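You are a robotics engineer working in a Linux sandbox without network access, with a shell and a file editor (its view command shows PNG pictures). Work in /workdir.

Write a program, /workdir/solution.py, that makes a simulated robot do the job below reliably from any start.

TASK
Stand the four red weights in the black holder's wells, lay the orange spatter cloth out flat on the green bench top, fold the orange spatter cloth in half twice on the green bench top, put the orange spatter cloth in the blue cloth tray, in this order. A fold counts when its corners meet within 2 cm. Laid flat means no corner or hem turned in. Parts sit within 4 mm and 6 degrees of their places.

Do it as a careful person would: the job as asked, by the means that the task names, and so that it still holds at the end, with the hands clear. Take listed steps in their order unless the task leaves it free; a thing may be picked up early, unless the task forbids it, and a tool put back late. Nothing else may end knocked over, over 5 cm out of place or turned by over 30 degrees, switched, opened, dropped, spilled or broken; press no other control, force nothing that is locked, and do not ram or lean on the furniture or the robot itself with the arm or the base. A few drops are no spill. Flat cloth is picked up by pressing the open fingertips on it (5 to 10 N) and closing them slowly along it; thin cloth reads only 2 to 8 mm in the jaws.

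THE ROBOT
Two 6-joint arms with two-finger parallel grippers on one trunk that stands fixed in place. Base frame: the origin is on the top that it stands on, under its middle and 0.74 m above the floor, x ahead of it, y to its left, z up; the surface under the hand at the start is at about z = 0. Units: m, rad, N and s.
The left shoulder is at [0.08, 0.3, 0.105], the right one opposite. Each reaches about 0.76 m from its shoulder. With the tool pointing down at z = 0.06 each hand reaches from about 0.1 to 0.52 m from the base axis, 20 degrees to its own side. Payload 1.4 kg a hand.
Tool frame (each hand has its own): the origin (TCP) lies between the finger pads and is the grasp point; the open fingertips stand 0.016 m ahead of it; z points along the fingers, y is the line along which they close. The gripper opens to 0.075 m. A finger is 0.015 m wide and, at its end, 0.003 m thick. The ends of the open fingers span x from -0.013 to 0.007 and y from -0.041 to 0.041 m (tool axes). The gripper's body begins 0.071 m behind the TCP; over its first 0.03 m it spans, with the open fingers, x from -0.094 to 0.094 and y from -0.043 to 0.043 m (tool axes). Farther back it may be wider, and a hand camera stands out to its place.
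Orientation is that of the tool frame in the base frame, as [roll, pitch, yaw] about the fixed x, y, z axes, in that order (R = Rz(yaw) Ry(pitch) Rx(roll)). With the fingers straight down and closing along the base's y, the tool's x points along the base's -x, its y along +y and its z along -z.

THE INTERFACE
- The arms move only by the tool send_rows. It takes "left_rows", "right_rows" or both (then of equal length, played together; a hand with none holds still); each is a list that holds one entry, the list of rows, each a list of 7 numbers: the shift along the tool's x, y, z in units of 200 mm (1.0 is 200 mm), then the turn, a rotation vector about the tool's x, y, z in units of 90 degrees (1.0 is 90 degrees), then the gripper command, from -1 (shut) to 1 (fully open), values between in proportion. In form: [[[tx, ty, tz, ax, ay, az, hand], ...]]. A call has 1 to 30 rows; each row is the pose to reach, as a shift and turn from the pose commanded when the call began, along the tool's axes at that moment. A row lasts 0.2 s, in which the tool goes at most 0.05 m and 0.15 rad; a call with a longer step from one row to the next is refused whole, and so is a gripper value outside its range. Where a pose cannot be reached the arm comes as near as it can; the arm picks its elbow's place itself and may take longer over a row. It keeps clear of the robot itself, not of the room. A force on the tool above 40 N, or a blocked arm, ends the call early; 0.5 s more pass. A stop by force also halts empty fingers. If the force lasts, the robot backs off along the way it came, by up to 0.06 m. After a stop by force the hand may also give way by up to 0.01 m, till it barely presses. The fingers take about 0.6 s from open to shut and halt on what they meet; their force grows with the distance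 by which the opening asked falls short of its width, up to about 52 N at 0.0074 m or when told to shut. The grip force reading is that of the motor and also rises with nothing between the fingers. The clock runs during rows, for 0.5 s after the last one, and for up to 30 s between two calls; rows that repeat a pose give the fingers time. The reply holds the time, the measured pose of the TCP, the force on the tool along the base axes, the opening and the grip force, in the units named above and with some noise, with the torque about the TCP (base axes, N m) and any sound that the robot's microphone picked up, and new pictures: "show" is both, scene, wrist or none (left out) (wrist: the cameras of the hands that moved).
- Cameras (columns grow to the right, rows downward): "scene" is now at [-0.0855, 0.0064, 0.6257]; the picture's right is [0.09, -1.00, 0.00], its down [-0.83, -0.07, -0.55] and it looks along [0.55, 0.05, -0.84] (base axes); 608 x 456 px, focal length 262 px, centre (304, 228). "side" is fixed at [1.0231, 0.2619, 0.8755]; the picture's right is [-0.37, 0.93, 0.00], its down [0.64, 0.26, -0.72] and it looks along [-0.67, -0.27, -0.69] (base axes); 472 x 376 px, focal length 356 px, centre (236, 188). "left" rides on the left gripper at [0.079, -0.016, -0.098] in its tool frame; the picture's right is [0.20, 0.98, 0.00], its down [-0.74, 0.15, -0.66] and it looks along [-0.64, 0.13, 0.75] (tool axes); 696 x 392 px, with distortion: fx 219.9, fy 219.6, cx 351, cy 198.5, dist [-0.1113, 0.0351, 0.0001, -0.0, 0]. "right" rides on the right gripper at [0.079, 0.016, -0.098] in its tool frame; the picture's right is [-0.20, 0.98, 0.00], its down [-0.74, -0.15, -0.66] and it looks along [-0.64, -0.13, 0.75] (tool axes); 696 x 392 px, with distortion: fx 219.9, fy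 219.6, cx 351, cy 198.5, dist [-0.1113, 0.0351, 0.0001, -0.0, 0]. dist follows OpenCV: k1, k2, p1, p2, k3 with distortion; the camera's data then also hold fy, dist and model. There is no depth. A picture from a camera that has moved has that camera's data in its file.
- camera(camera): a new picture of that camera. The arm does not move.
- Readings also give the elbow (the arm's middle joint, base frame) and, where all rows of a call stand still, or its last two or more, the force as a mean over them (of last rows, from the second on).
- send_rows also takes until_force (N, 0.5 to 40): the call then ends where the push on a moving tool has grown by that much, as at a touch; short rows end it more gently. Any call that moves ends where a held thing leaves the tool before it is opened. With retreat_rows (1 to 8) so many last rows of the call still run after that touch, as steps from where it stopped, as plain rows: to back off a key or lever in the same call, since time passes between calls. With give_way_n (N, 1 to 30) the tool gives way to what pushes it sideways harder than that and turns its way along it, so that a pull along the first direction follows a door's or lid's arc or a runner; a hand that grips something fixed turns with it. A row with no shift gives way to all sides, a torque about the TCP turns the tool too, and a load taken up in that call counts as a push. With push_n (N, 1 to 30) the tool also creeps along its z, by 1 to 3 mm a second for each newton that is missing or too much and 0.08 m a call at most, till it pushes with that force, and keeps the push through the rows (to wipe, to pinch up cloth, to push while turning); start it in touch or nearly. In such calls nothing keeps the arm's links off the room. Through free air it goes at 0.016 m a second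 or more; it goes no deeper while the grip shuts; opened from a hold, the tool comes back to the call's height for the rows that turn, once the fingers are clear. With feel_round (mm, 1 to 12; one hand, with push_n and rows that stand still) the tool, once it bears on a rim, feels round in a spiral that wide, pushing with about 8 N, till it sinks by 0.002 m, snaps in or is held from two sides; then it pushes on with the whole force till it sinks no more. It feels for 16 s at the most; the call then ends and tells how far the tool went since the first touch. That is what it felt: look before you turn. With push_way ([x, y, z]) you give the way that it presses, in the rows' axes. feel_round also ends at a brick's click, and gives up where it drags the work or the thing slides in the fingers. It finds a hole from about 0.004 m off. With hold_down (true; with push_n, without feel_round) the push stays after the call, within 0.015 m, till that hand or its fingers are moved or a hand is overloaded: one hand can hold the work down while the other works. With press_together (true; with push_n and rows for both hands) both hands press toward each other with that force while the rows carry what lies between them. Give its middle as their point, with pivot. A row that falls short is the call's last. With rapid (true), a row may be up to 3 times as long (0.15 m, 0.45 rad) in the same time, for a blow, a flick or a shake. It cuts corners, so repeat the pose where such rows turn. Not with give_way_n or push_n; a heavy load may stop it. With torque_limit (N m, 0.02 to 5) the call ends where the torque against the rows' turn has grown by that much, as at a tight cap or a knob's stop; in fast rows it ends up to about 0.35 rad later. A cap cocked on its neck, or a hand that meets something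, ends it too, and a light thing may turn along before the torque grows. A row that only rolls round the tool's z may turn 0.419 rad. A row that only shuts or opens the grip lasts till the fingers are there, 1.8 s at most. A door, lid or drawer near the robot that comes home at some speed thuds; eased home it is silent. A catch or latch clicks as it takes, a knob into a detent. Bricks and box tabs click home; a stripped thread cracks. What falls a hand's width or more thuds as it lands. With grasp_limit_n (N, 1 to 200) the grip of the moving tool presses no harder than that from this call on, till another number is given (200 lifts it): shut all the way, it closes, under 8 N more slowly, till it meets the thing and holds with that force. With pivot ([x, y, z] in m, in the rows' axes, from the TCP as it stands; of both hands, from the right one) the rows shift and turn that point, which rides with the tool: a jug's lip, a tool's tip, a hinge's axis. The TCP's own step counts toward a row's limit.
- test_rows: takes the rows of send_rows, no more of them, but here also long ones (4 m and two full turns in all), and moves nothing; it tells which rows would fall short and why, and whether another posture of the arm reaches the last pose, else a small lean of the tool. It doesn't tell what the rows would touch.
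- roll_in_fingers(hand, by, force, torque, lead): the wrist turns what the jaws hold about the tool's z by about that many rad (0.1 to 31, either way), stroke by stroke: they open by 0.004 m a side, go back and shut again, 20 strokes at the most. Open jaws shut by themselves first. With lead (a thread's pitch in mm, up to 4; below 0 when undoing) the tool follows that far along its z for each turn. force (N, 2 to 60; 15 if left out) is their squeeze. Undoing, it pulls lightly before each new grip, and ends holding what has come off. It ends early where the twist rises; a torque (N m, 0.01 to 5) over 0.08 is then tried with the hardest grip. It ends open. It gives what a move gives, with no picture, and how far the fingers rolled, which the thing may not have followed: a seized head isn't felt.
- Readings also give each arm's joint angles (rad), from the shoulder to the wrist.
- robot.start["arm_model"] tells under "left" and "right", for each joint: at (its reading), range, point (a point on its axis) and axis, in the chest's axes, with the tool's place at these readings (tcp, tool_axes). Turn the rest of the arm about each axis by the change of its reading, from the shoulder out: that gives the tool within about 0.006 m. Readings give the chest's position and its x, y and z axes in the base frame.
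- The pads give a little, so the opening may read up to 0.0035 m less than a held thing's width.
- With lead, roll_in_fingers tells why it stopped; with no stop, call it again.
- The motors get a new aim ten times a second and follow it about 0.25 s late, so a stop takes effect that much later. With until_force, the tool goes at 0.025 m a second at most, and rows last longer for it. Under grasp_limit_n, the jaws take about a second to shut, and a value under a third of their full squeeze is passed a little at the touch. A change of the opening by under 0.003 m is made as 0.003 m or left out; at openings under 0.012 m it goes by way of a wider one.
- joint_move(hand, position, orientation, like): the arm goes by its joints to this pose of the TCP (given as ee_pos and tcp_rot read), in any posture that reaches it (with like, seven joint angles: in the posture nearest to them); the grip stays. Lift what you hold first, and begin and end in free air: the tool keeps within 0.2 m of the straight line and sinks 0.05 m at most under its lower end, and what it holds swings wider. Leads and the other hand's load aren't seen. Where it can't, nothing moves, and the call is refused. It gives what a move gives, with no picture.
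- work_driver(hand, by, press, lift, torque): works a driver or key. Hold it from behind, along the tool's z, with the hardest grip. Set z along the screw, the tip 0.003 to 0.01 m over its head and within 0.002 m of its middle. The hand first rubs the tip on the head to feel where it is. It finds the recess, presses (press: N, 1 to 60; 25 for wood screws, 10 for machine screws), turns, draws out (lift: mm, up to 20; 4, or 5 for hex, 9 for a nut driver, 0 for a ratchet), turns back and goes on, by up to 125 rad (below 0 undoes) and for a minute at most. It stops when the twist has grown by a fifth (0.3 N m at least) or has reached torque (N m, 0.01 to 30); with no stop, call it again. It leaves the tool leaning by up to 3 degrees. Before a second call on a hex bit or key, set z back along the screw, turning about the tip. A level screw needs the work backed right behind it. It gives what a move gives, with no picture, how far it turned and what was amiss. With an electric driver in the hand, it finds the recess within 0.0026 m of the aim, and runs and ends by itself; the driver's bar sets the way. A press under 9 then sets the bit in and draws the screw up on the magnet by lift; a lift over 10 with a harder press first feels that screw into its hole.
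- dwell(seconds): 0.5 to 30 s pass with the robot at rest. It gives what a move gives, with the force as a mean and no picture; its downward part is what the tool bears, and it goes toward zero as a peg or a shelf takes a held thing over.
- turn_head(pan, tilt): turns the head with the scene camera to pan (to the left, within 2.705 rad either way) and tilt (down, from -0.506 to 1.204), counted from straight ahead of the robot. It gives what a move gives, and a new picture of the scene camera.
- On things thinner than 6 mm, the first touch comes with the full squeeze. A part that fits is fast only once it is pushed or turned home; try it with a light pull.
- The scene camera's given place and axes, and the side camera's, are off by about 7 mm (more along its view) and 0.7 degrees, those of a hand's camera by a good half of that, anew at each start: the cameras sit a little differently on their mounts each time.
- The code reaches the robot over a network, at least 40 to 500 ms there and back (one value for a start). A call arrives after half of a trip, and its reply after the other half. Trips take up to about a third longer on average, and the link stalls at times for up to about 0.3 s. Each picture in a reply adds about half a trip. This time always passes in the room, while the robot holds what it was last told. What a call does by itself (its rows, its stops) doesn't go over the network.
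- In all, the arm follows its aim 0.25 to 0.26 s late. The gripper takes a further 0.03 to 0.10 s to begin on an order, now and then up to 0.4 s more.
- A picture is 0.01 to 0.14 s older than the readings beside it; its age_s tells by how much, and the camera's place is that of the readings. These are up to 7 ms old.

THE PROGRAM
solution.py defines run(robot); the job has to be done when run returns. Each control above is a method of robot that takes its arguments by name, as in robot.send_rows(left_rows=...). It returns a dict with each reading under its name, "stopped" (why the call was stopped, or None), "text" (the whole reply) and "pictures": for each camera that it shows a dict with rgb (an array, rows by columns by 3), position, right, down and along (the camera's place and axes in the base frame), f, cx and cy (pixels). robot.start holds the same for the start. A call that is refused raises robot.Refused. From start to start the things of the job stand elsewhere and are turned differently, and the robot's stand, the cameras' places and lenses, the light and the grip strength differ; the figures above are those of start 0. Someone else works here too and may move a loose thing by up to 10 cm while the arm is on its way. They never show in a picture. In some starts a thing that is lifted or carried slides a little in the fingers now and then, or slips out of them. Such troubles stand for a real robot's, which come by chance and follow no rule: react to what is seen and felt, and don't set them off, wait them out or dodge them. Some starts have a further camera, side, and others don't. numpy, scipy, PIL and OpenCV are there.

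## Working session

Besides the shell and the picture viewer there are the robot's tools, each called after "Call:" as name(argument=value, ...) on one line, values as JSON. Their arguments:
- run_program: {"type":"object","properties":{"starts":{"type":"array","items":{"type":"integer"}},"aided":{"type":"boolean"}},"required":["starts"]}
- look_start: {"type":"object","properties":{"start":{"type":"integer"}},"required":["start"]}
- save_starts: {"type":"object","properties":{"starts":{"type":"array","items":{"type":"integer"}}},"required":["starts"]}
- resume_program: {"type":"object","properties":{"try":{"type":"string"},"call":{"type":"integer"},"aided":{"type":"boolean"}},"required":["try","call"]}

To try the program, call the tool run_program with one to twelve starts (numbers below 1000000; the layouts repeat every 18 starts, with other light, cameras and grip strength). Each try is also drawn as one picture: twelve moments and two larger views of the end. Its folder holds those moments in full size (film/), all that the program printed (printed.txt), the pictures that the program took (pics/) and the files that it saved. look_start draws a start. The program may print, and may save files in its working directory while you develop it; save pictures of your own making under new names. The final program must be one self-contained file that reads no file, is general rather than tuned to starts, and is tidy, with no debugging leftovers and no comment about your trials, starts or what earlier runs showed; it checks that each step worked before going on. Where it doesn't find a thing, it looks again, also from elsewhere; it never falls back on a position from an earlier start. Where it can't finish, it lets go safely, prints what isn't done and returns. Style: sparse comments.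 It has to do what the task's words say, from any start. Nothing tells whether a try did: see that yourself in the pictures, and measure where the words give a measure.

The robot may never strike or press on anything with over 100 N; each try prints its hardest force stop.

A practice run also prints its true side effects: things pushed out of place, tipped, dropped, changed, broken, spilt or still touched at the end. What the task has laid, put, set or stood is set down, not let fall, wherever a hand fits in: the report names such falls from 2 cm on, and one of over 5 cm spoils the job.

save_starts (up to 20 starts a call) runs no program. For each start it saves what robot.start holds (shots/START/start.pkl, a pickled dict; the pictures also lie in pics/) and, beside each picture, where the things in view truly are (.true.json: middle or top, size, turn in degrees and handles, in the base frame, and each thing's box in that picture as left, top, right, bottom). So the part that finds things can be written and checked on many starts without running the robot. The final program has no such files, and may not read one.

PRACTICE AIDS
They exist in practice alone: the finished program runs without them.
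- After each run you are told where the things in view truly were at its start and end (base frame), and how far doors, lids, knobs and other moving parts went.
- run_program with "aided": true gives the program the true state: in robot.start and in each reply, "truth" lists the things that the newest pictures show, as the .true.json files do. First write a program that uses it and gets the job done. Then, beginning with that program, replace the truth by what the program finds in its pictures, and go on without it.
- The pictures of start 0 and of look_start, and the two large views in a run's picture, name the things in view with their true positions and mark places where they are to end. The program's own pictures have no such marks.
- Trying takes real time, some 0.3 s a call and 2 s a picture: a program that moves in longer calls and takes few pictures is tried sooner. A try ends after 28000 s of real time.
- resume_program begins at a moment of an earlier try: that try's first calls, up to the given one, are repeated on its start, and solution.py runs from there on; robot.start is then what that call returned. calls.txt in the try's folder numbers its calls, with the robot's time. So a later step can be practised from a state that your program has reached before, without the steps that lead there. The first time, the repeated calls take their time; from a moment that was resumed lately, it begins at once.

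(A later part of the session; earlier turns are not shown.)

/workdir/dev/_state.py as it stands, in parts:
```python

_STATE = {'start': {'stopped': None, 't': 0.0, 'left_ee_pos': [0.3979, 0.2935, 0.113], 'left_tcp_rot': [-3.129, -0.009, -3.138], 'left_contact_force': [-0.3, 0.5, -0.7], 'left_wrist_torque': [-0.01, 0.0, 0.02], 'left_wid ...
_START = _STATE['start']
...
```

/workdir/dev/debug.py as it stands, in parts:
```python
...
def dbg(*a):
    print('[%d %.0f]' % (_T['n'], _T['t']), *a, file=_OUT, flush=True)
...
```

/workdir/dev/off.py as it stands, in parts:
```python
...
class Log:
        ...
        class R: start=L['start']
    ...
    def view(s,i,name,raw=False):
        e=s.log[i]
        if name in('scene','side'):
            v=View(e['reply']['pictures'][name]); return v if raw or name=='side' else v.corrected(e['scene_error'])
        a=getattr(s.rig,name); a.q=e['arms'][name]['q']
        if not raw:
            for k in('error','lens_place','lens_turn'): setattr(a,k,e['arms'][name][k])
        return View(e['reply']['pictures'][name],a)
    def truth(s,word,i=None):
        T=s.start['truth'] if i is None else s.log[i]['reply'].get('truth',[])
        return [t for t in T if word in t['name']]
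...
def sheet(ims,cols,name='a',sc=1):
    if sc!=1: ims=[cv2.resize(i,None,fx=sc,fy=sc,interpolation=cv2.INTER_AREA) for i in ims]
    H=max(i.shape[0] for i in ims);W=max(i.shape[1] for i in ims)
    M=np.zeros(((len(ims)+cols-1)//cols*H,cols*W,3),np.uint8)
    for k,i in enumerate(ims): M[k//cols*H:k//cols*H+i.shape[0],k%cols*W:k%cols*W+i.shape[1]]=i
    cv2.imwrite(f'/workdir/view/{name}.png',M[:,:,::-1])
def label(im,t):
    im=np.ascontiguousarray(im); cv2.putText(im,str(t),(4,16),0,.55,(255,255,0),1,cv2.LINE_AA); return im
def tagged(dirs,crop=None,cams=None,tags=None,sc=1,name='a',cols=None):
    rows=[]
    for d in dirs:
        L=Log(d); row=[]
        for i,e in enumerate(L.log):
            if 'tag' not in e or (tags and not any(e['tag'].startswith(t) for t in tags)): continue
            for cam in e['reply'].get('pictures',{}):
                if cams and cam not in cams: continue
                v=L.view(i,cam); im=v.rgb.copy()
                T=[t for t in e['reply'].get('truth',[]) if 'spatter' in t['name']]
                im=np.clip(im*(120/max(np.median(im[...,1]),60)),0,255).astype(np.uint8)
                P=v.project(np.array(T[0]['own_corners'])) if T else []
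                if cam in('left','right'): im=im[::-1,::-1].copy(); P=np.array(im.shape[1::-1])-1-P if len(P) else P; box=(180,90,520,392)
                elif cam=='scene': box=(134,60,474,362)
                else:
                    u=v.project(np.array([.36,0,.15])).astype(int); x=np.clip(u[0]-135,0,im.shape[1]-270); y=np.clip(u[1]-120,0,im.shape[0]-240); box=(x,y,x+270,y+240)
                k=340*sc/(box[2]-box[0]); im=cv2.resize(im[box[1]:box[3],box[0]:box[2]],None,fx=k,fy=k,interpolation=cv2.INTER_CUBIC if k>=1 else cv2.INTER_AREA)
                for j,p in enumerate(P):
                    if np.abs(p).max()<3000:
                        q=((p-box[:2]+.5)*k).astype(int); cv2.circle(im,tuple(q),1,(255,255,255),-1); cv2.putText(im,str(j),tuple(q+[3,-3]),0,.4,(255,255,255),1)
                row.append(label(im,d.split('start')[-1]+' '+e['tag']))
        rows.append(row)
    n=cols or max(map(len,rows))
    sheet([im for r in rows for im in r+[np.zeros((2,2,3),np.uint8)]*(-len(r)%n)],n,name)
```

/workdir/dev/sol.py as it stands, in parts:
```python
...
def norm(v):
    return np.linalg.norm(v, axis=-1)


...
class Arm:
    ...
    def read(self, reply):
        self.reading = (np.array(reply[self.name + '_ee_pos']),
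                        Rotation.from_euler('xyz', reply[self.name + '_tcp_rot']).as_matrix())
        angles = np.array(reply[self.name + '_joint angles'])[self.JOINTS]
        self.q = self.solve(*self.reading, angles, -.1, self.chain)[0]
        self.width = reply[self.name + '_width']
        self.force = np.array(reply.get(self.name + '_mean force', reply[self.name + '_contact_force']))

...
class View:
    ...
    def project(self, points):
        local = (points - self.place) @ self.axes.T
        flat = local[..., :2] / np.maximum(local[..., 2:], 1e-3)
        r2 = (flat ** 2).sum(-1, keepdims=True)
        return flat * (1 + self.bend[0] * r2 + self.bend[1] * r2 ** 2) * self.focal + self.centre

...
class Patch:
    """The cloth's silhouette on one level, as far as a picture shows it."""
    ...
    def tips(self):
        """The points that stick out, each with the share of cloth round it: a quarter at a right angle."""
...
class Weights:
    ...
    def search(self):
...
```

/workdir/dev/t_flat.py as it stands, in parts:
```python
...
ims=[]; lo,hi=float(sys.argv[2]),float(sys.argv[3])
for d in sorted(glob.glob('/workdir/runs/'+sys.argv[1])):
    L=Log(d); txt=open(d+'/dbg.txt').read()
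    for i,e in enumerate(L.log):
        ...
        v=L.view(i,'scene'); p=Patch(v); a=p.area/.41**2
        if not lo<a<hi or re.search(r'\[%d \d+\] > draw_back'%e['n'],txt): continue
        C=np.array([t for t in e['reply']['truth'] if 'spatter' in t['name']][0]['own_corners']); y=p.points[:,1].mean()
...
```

View /workdir/view/a.png

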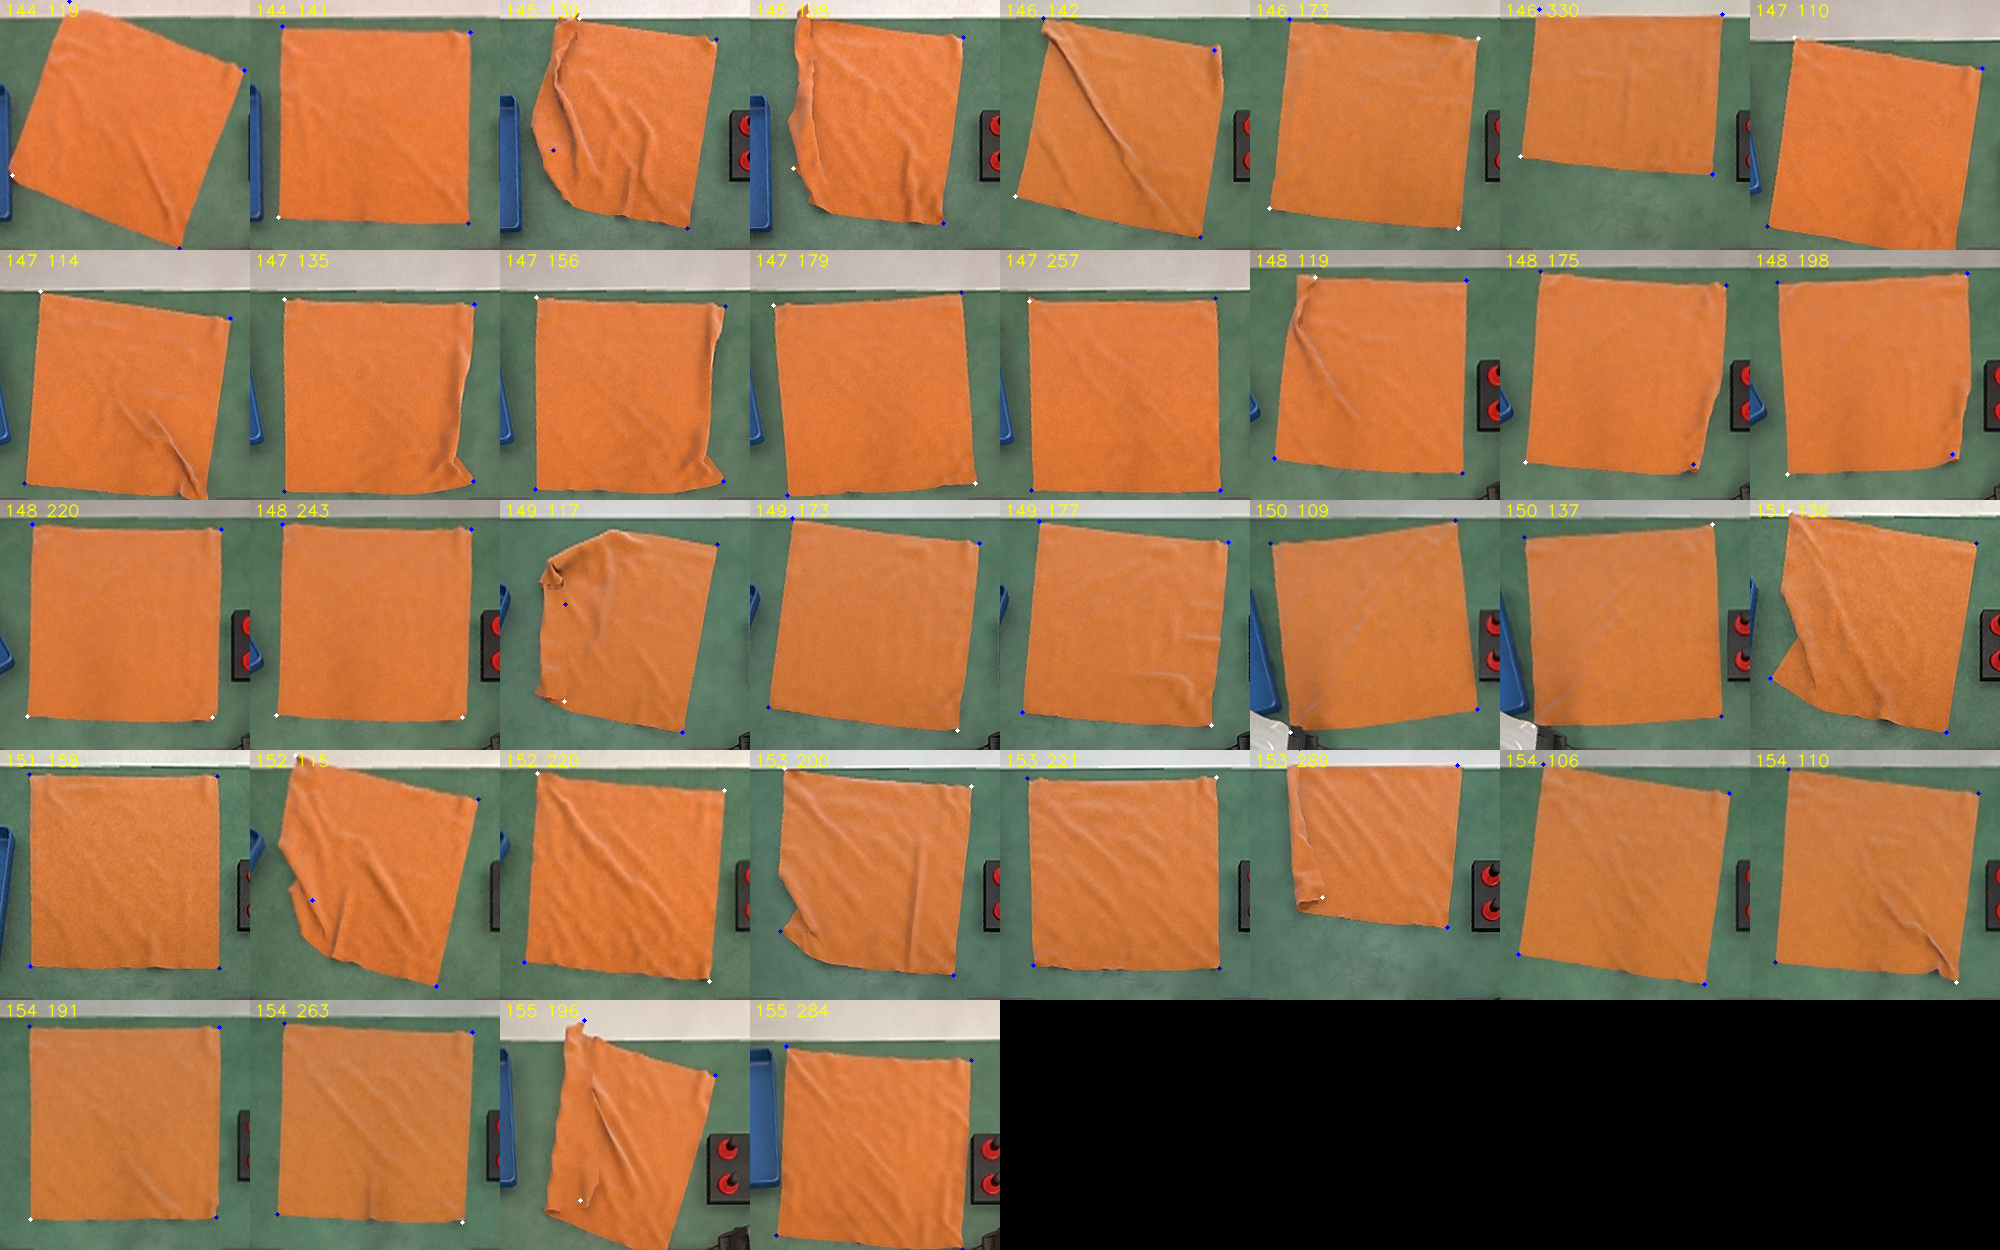

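```bash
cd /workdir/dev; cat > t_hold.py <<'EOF'
from off import *
import re
ims=[]
for d in sorted(glob.glob('/workdir/runs/'+sys.argv[1])):
    L=Log(d); txt=open(d+'/dbg.txt').read()
    ev=[(int(m.group(1)),m.group(2)) for m in re.finditer(r'\[(\d+) \d+\] [><] (take_tip \w+|take_far_end \[\w+|take_apex|hem_corners \.|lay_out)',txt)]
    line=''
    for i,e in enumerate(L.log):
        for n,s in ev:
            if n==e['n']-1: line+=' '+s.replace('take_','').replace('far_end [','hang ').replace('left','L').replace('right','R')
        T=[t for t in e['reply'].get('truth',[]) if 'spatter' in t['name']]
        if 'stretch' in e.get('tag',''):
            C=np.array(T[0]['own_corners']); o=[]
            for a in L.rig.arms:
                a.error=e['arms'][a.name]['error']; a.q=e['arms'][a.name]['q']; p,R=a.pose; D=norm(C-p-.012*R[:,2]); o.append('%d:%d/%.1f'%(D.argmin(),1000*D.min(),1000*e['reply'].get(a.name+'_width',L.log[i-1]['reply'][a.name+'_width'])))
            line+=' (%s %s %s)'%(e['tag'].split()[-1],*o)
            if 'apex' in line and len(sys.argv)>2:
                v=L.view(i,'scene'); im=v.rgb[0:300,104:504].copy(); im=np.clip(im*(120/max(np.median(im[...,1]),60)),0,255).astype(np.uint8)
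                for u in v.project(C)-[104,0]: cv2.circle(im,tuple(u.astype(int)),2,(255,255,255),-1)
                ims.append(label(im,'%s %d'%(d[-3:],e['n'])))
        if 'extra' in e and 'lay_out' in line and not re.search(r'\[%d \d+\] > draw_back'%e['n'],txt):
            print(d[-3:],e['n'],line,'->',T[0]['lies_open']); line=''
if ims: sheet(ims,6,sc=.8)
EOF
python3 t_hold.py '050*' 1
```

```text
144 119  tip L hang L (0.487 2:101/2.7 0:36/2.0) apex (0.401 2:85/2.7 1:21/2.3) lay_out -> 0.97
144 141  hem_corners . (0.372 2:50/2.0 1:22/2.3) lay_out -> 0.99
145 139  tip L hang L tip L hang L (0.501 2:29/2.6 0:29/2.1) apex (0.376 2:25/2.6 3:14/1.3) lay_out -> 0.83
145 198  tip L hang L (0.502 2:24/1.8 0:24/3.4) apex (0.366 2:22/1.8 1:20/2.1) lay_out -> 0.82
145 257  tip R hang R (0.498 2:37/2.3 0:24/2.1) apex (0.354 2:26/2.3 1:20/2.3) lay_out -> 0.41
145 310  tip L hang L (0.491 1:23/2.6 3:26/1.8) apex (0.318 1:28/2.6 0:12/1.8) lay_out -> 0.63
146 142  tip L hang L tip L hang L (0.502 2:29/3.0 0:16/2.2) apex (0.366 2:25/3.0 1:24/2.2) lay_out -> 0.95
146 173  hem_corners . (0.364 3:18/2.2 0:28/2.2) lay_out -> 0.99
146 330  tip L hang L (0.421 0:157/2.2 1:30/3.7) hang R (0.413 0:136/2.6 1:29/3.0) hang L (0.417 0:144/2.2 1:28/1.9) hang R (0.500 3:22/1.9 1:35/1.9) apex (0.374 3:18/1.9 2:23/1.9) lay_out -> 0.82
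147 110  tip L hang L (0.502 2:24/2.2 0:30/2.2) apex (0.370 2:19/2.2 1:19/2.2) lay_out -> 0.99
147 135  hem_corners . (0.352 2:16/2.0 1:18/2.2) lay_out -> 0.95
147 156  hem_corners . (0.352 2:23/2.2 1:16/2.2) lay_out -> 0.92
147 179  hem_corners . (0.373 2:22/2.2 1:23/2.2) lay_out -> 0.98
147 257  tip L hang L (0.503 2:16/2.2 0:45/2.5) apex (0.395 2:15/2.0 1:22/1.8) lay_out -> 0.98
148 119  tip L hang L (0.501 2:29/3.0 0:38/2.2) apex (0.376 2:28/3.0 1:23/2.2) lay_out -> 0.94
148 175  tip L hang L (0.497 3:24/2.2 1:26/2.2) apex (0.354 3:24/2.2 2:16/2.2) lay_out -> 0.96
148 198  hem_corners . (0.370 3:29/2.2 2:28/2.2) lay_out -> 0.96
148 220  hem_corners . (0.350 3:20/2.2 2:17/2.2) lay_out -> 0.99
148 243  hem_corners . (0.355 3:25/2.2 2:17/2.2) lay_out -> 0.99
149 117  tip L hang L (0.490 2:131/1.2 0:30/2.2) apex (0.417 2:113/1.2 1:18/2.4) lay_out -> 0.77
149 173  tip L hang L (0.498 3:34/2.2 1:22/1.8) apex (0.369 3:38/2.2 2:20/2.2) lay_out -> 1.0
149 326  tip L hang L (0.264 3:246/1.2 2:23/3.4) hang R (0.353 3:45/2.8 2:21/3.4) hang L (0.492 3:47/2.8 1:34/1.4) apex (0.380 3:43/2.8 2:18/2.4) lay_out -> 0.63
150 109  tip L hang L (0.500 2:31/2.6 0:33/2.3) apex (0.359 1:21/2.3 0:32/2.3) lay_out -> 0.97
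150 137  hem_corners . (0.387 1:15/2.3 0:42/2.1) lay_out -> 0.98
151 136  tip L hang L (0.499 2:18/2.2 0:90/2.2) apex (0.393 2:14/2.2 3:21/2.2) lay_out -> 0.92
151 158  hem_corners . (0.350 2:43/1.9 3:16/2.2) lay_out -> 0.99
152 115  tip L hang L (0.500 2:19/2.8 0:33/2.1) apex (0.369 2:17/2.4 1:24/2.1) lay_out -> 0.89
152 220  hem_corners . (0.500 1:509/0.6 1:29/2.1) tip R hang R (0.445 0:35/2.5 2:95/2.2) hang L (0.494 0:35/2.5 2:59/2.2) apex (0.370 0:34/2.5 1:25/2.2) lay_out -> 0.96
152 354  tip L hang L (0.439 1:158/2.2 3:21/2.5) hang R (0.483 1:37/2.2 3:39/2.4) apex (0.360 1:43/2.2 2:35/2.1) lay_out -> 0.69
153 121  tip L hang L (0.496 2:31/2.7 0:42/3.4) apex (0.365 2:23/2.7 1:25/2.3) lay_out -> 0.19
153 200  tip L hang L (0.470 2:45/4.9 0:32/1.9) hang R (0.501 2:45/2.7 0:35/1.9) apex (0.315 2:41/2.7 1:46/2.3) lay_out -> 0.92
153 221  hem_corners . (0.360 2:19/2.3 1:23/1.9) lay_out -> 0.97
153 289  tip L hang L (0.503 2:16/1.5 0:32/2.3) apex (0.403 2:12/1.5 3:25/1.9) lay_out -> 0.74
154 106  tip L hang L (0.502 2:27/3.2 0:36/2.1) apex (0.363 2:23/2.8 1:23/2.1) lay_out -> 0.98
154 191  tip L hang L (0.501 2:19/1.8 0:11/2.4) apex (0.393 2:11/1.8 3:22/2.1) lay_out -> 0.98
154 263  tip L hang L (0.503 2:23/1.8 0:20/1.8) apex (0.392 2:13/1.8 1:24/2.1) lay_out -> 0.98
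155 116  tip L hang L (0.499 2:33/2.7 0:28/3.7) apex (0.418 2:30/2.7 3:184/1.7) lay_out -> 0.17
155 196  tip L hang L (0.460 0:68/3.1 2:35/2.4) hang R (0.491 0:42/2.7 2:38/2.0) apex (0.296 0:38/2.7 3:15/2.4) lay_out -> 0.74
155 284  tip L hang L (0.472 1:50/2.4 3:49/1.7) tip L hang L (0.499 2:16/2.4 0:31/3.7) apex (0.370 2:12/2.4 1:16/2.0) lay_out -> 0.95
```

View /workdir/view/a.png

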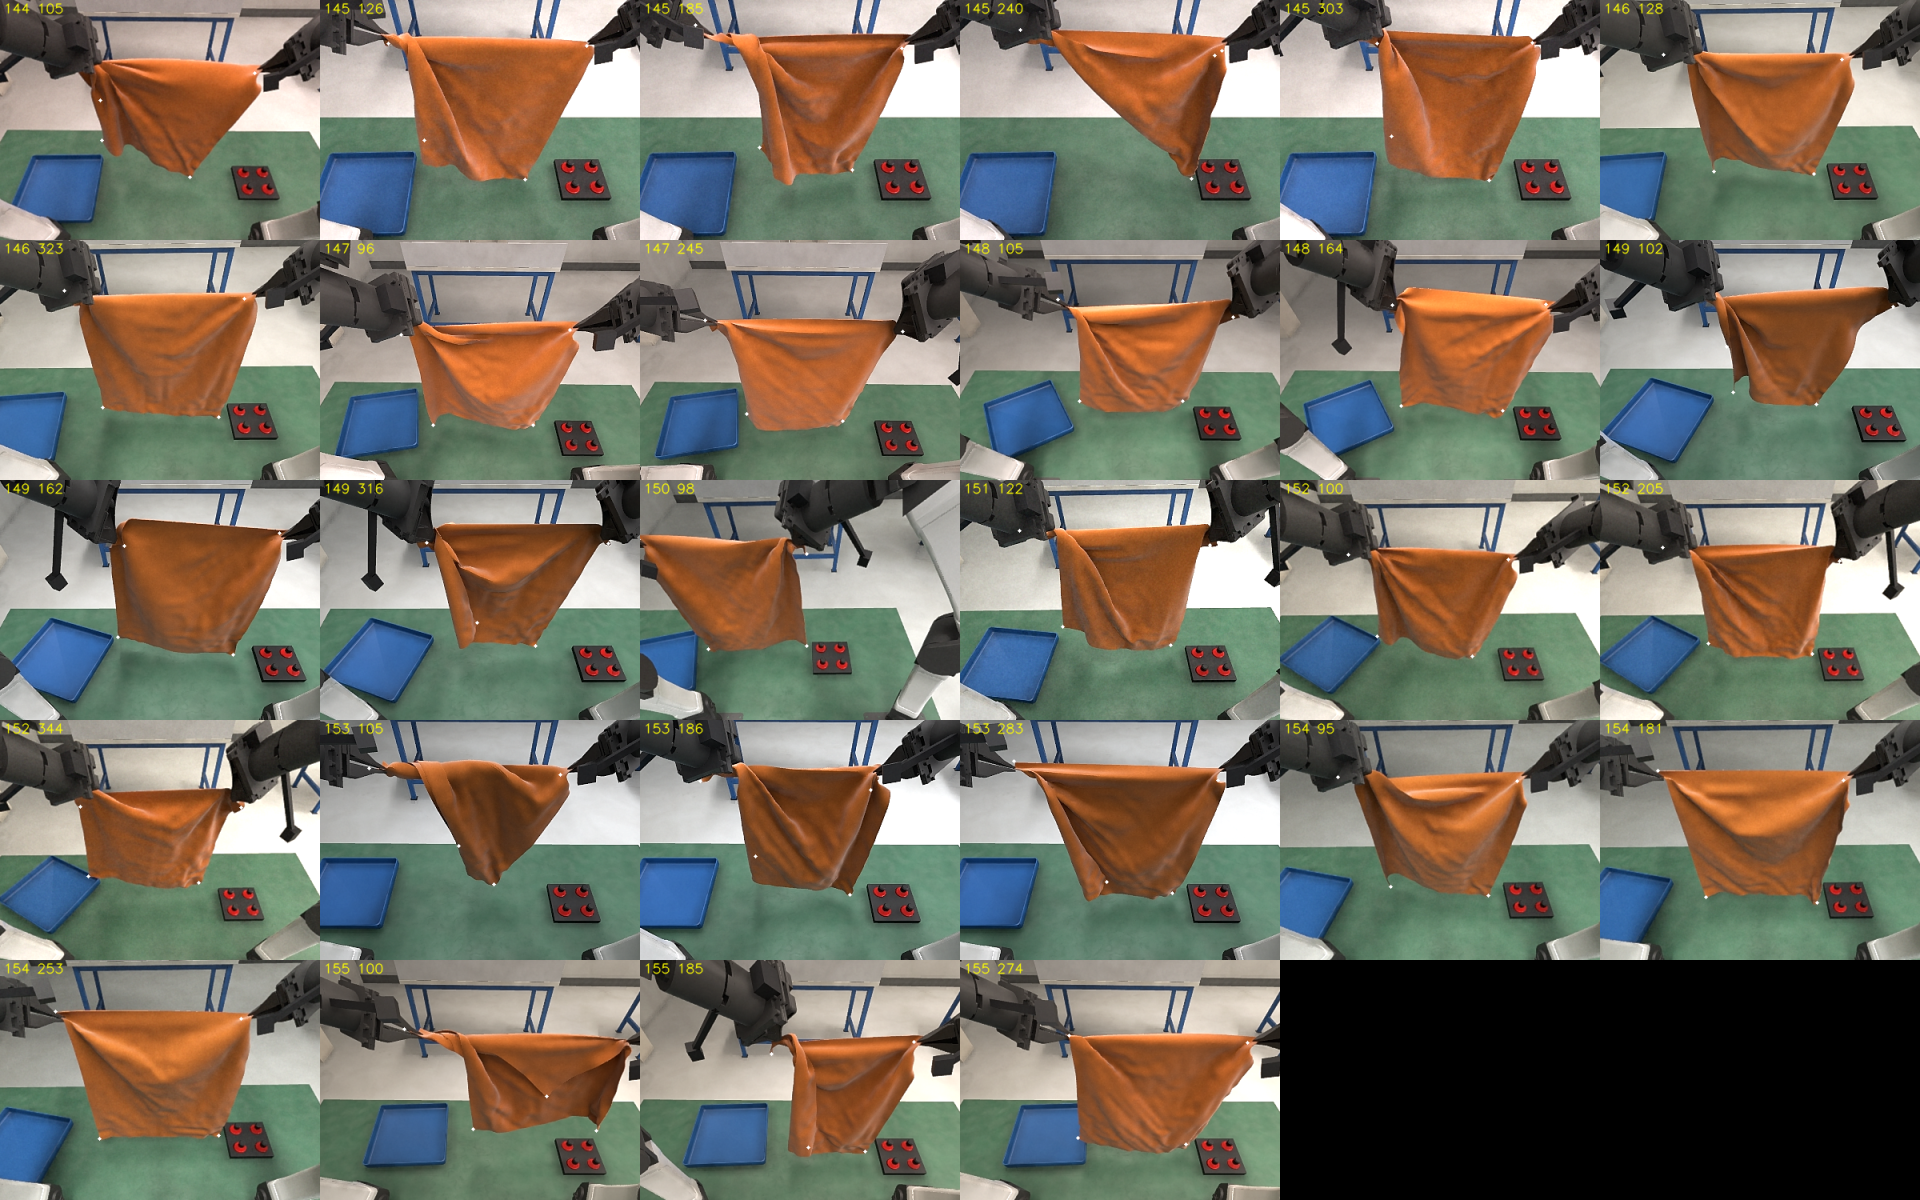

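```bash
cd /workdir/dev; grep -h "STOPPED\|REACH" ../runs/050_start150/dbg.txt ../runs/050_start146/dbg.txt ../runs/050_start151/dbg.txt ../runs/050_start155/dbg.txt ../runs/050_start145/dbg.txt| cut -c1-260; grep -n -B8 -A3 "passed its" ../runs/050_start146/dbg.txt | cut -c1-200 | head -24; cat > t_tmp.py <<'EOF'
from off import *
for s,n in ((145,139),(145,198),(148,119),(149,117),(155,196),(152,115),(147,135),(154,191)):
    L=Log('/workdir/runs/050_start%d'%s); i=[i for i,e in enumerate(L.log) if e['n']==n][0]
    v=L.view(i,'scene'); p=Patch(v); C=np.array(L.truth('spatter',i)[0]['own_corners'])
    out=[]
    for t,f in p.tips():
        d=norm(p.points-t); F=[(d<r).sum()*4e-6/(np.pi*r*r) for r in (.02,.04,.08,.14)]
        out.append('(%.2f,%.2f) %d %s'%(*t,1000*norm(C[:,:2]-t).min(),np.round(100*np.array(F)).astype(int)))
    print(s,n,' | '.join(out))
EOF
python3 t_tmp.py
```

```text
[158 465] STOPPED stopped in row 3 (left hand): the arm was blocked (forearm on the other arm); the commanded pose is now the measured one
[159 471] REACH right row 5 (row 5: the arm would meet the other arm; short by 0.008 m and 0.0 rad)
[160 473] REACH left  row 5 (row 5: the arm would meet the other arm; short by 0.007 m and 0.035 rad)
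[221 627] STOPPED stopped in row 3 (left hand): the held thing left the tool; the commanded pose is now the measured one
[75 206] STOPPED stopped in row 10 (right hand): the force on the tool passed its limit at 40 N (the readings are from after the stop); the commanded pose is now the measured one
[147 416] STOPPED stopped in row 3 (right hand): the held thing left the tool; the commanded pose is now the measured one
[163 455] REACH right row 1 (row 1: the arm can't take that pose from this posture; short by 0.0 m and 0.052 rad)
[181 510] STOPPED stopped in row 8 (left hand): the held thing left the tool; the commanded pose is now the measured one
[190 573] STOPPED stopped in row 8 (left hand): the held thing left the tool; the commanded pose is now the measured one
[199 602] REACH left  row 1 (row 1: the arm can't take that pose from this posture; short by 0.0 m and 0.052 rad)
[228 688] REACH left  row 3 (row 3: the arm would meet the other arm; short by 0.01 m and 0.017 rad)
[228 688] REACH right row 3 (row 3: the arm would meet the other arm; short by 0.018 m and 0.07 rad)
[223 551] REACH left  row 1 (row 1: the arm can't take that pose from this posture; short by 0.0 m and 0.052 rad)
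[15 41] STOPPED stopped in row 8 (right hand): the held thing left the tool; the commanded pose is now the measured one
[75 189] STOPPED stopped in row 12 (left hand): the held thing left the tool; the commanded pose is now the measured one
75-[63 175]    held [('left', 0.0022)]
76-[65 183]    held [('left', 0.0022)]
77-[66 183]    true take_far_end [[0.385, -0.06, 0.001], [0.408, 0.205, 0.001], [0.465, 0.442, 0.149], [0.42, 0.201, 0.018]]
78-[66 183] > take [.] 
79-[67 190]    PINCH right [ 0.4016 -0.0298] head 1.35 z [ 0.  0. -1.] [0.034 0.235 0.477 0.232]
80-[70 197]    PRESSED right miss [-0.7 -1.2] aim shift [2.9 1.3]
81-[74 204]    held [('right', 0.003)]
82-[74 204] > stretch [0.36 0.0009101 0.34] 
83:[75 206] STOPPED stopped in row 10 (right hand): the force on the tool passed its limit at 40 N (the readings are from after the stop); the commanded pose is now the measured one
84-[75 206] TEXT stops so far: 1, the hardest at 40 N
85:[75 206] !! Stopped stopped in row 10 (right hand): the force on the tool passed its limit at 40 N (the readings are from after the stop); the commanded pose is now the measured one
86-[75 206] > set_down [] 
87:[75 206] RECOVER stopped in row 10 (right hand): the force on the tool passed its limit at 40 N (the readings are from after the stop); the commanded pose is now the measured one
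88-[76 208] TEXT stops so far: 1, the hardest at 40 N
89-[77 215] TEXT stops so far: 1, the hardest at 40 N
90-[78 216] TEXT stops so far: 1, the hardest at 40 N
145 139 (0.59,0.13) 45 [29 30 27 26] | (0.14,-0.15) 3 [32 28 26 26] | (0.60,0.09) 11 [28 36 35 32] | (0.54,-0.21) 5 [33 34 30 28] | (0.56,-0.18) 27 [33 36 33 30]
145 198 (0.62,0.14) 23 [23 20 22 22] | (0.15,-0.16) 2 [32 28 26 26] | (0.55,-0.20) 5 [35 32 29 27] | (0.19,0.13) 80 [32 36 37 35] | (0.26,0.16) 7 [36 38 42 41] | (0.37,0.18) 103 [43 40 41 43]
148 119 (0.58,0.10) 38 [30 28 26 26] | (0.56,-0.26) 5 [30 28 27 26] | (0.15,-0.26) 2 [32 29 27 26] | (0.18,0.15) 1 [33 30 28 27]
149 117 (0.21,0.13) 63 [30 29 30 30] | (0.13,-0.19) 0 [32 28 26 26] | (0.52,-0.27) 11 [36 31 28 27] | (0.51,0.09) 105 [38 39 38 36] | (0.46,0.12) 76 [44 40 40 38]
155 196 (0.58,-0.02) 4 [27 27 26 23] | (0.07,-0.20) 5 [31 28 26 26] | (0.46,-0.31) 2 [33 31 28 27] | (0.17,0.06) 79 [35 32 31 30]
152 115 (0.12,-0.12) 1 [30 28 26 26] | (0.62,0.18) 7 [33 28 27 26] | (0.52,-0.21) 6 [37 33 29 27] | (0.33,0.20) 56 [35 39 45 47] | (0.42,0.22) 140 [38 38 39 42]
147 135 (0.13,-0.22) 1 [32 26 22 24] | (0.52,0.19) 3 [30 30 27 26] | (0.11,0.19) 1 [31 29 27 26] | (0.51,-0.21) 6 [35 32 28 26]
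154 191 (0.57,0.21) 4 [29 27 26 25] | (0.16,0.21) 2 [29 28 27 26] | (0.16,-0.19) 2 [32 31 29 27] | (0.57,-0.20) 4 [36 32 28 27]
```

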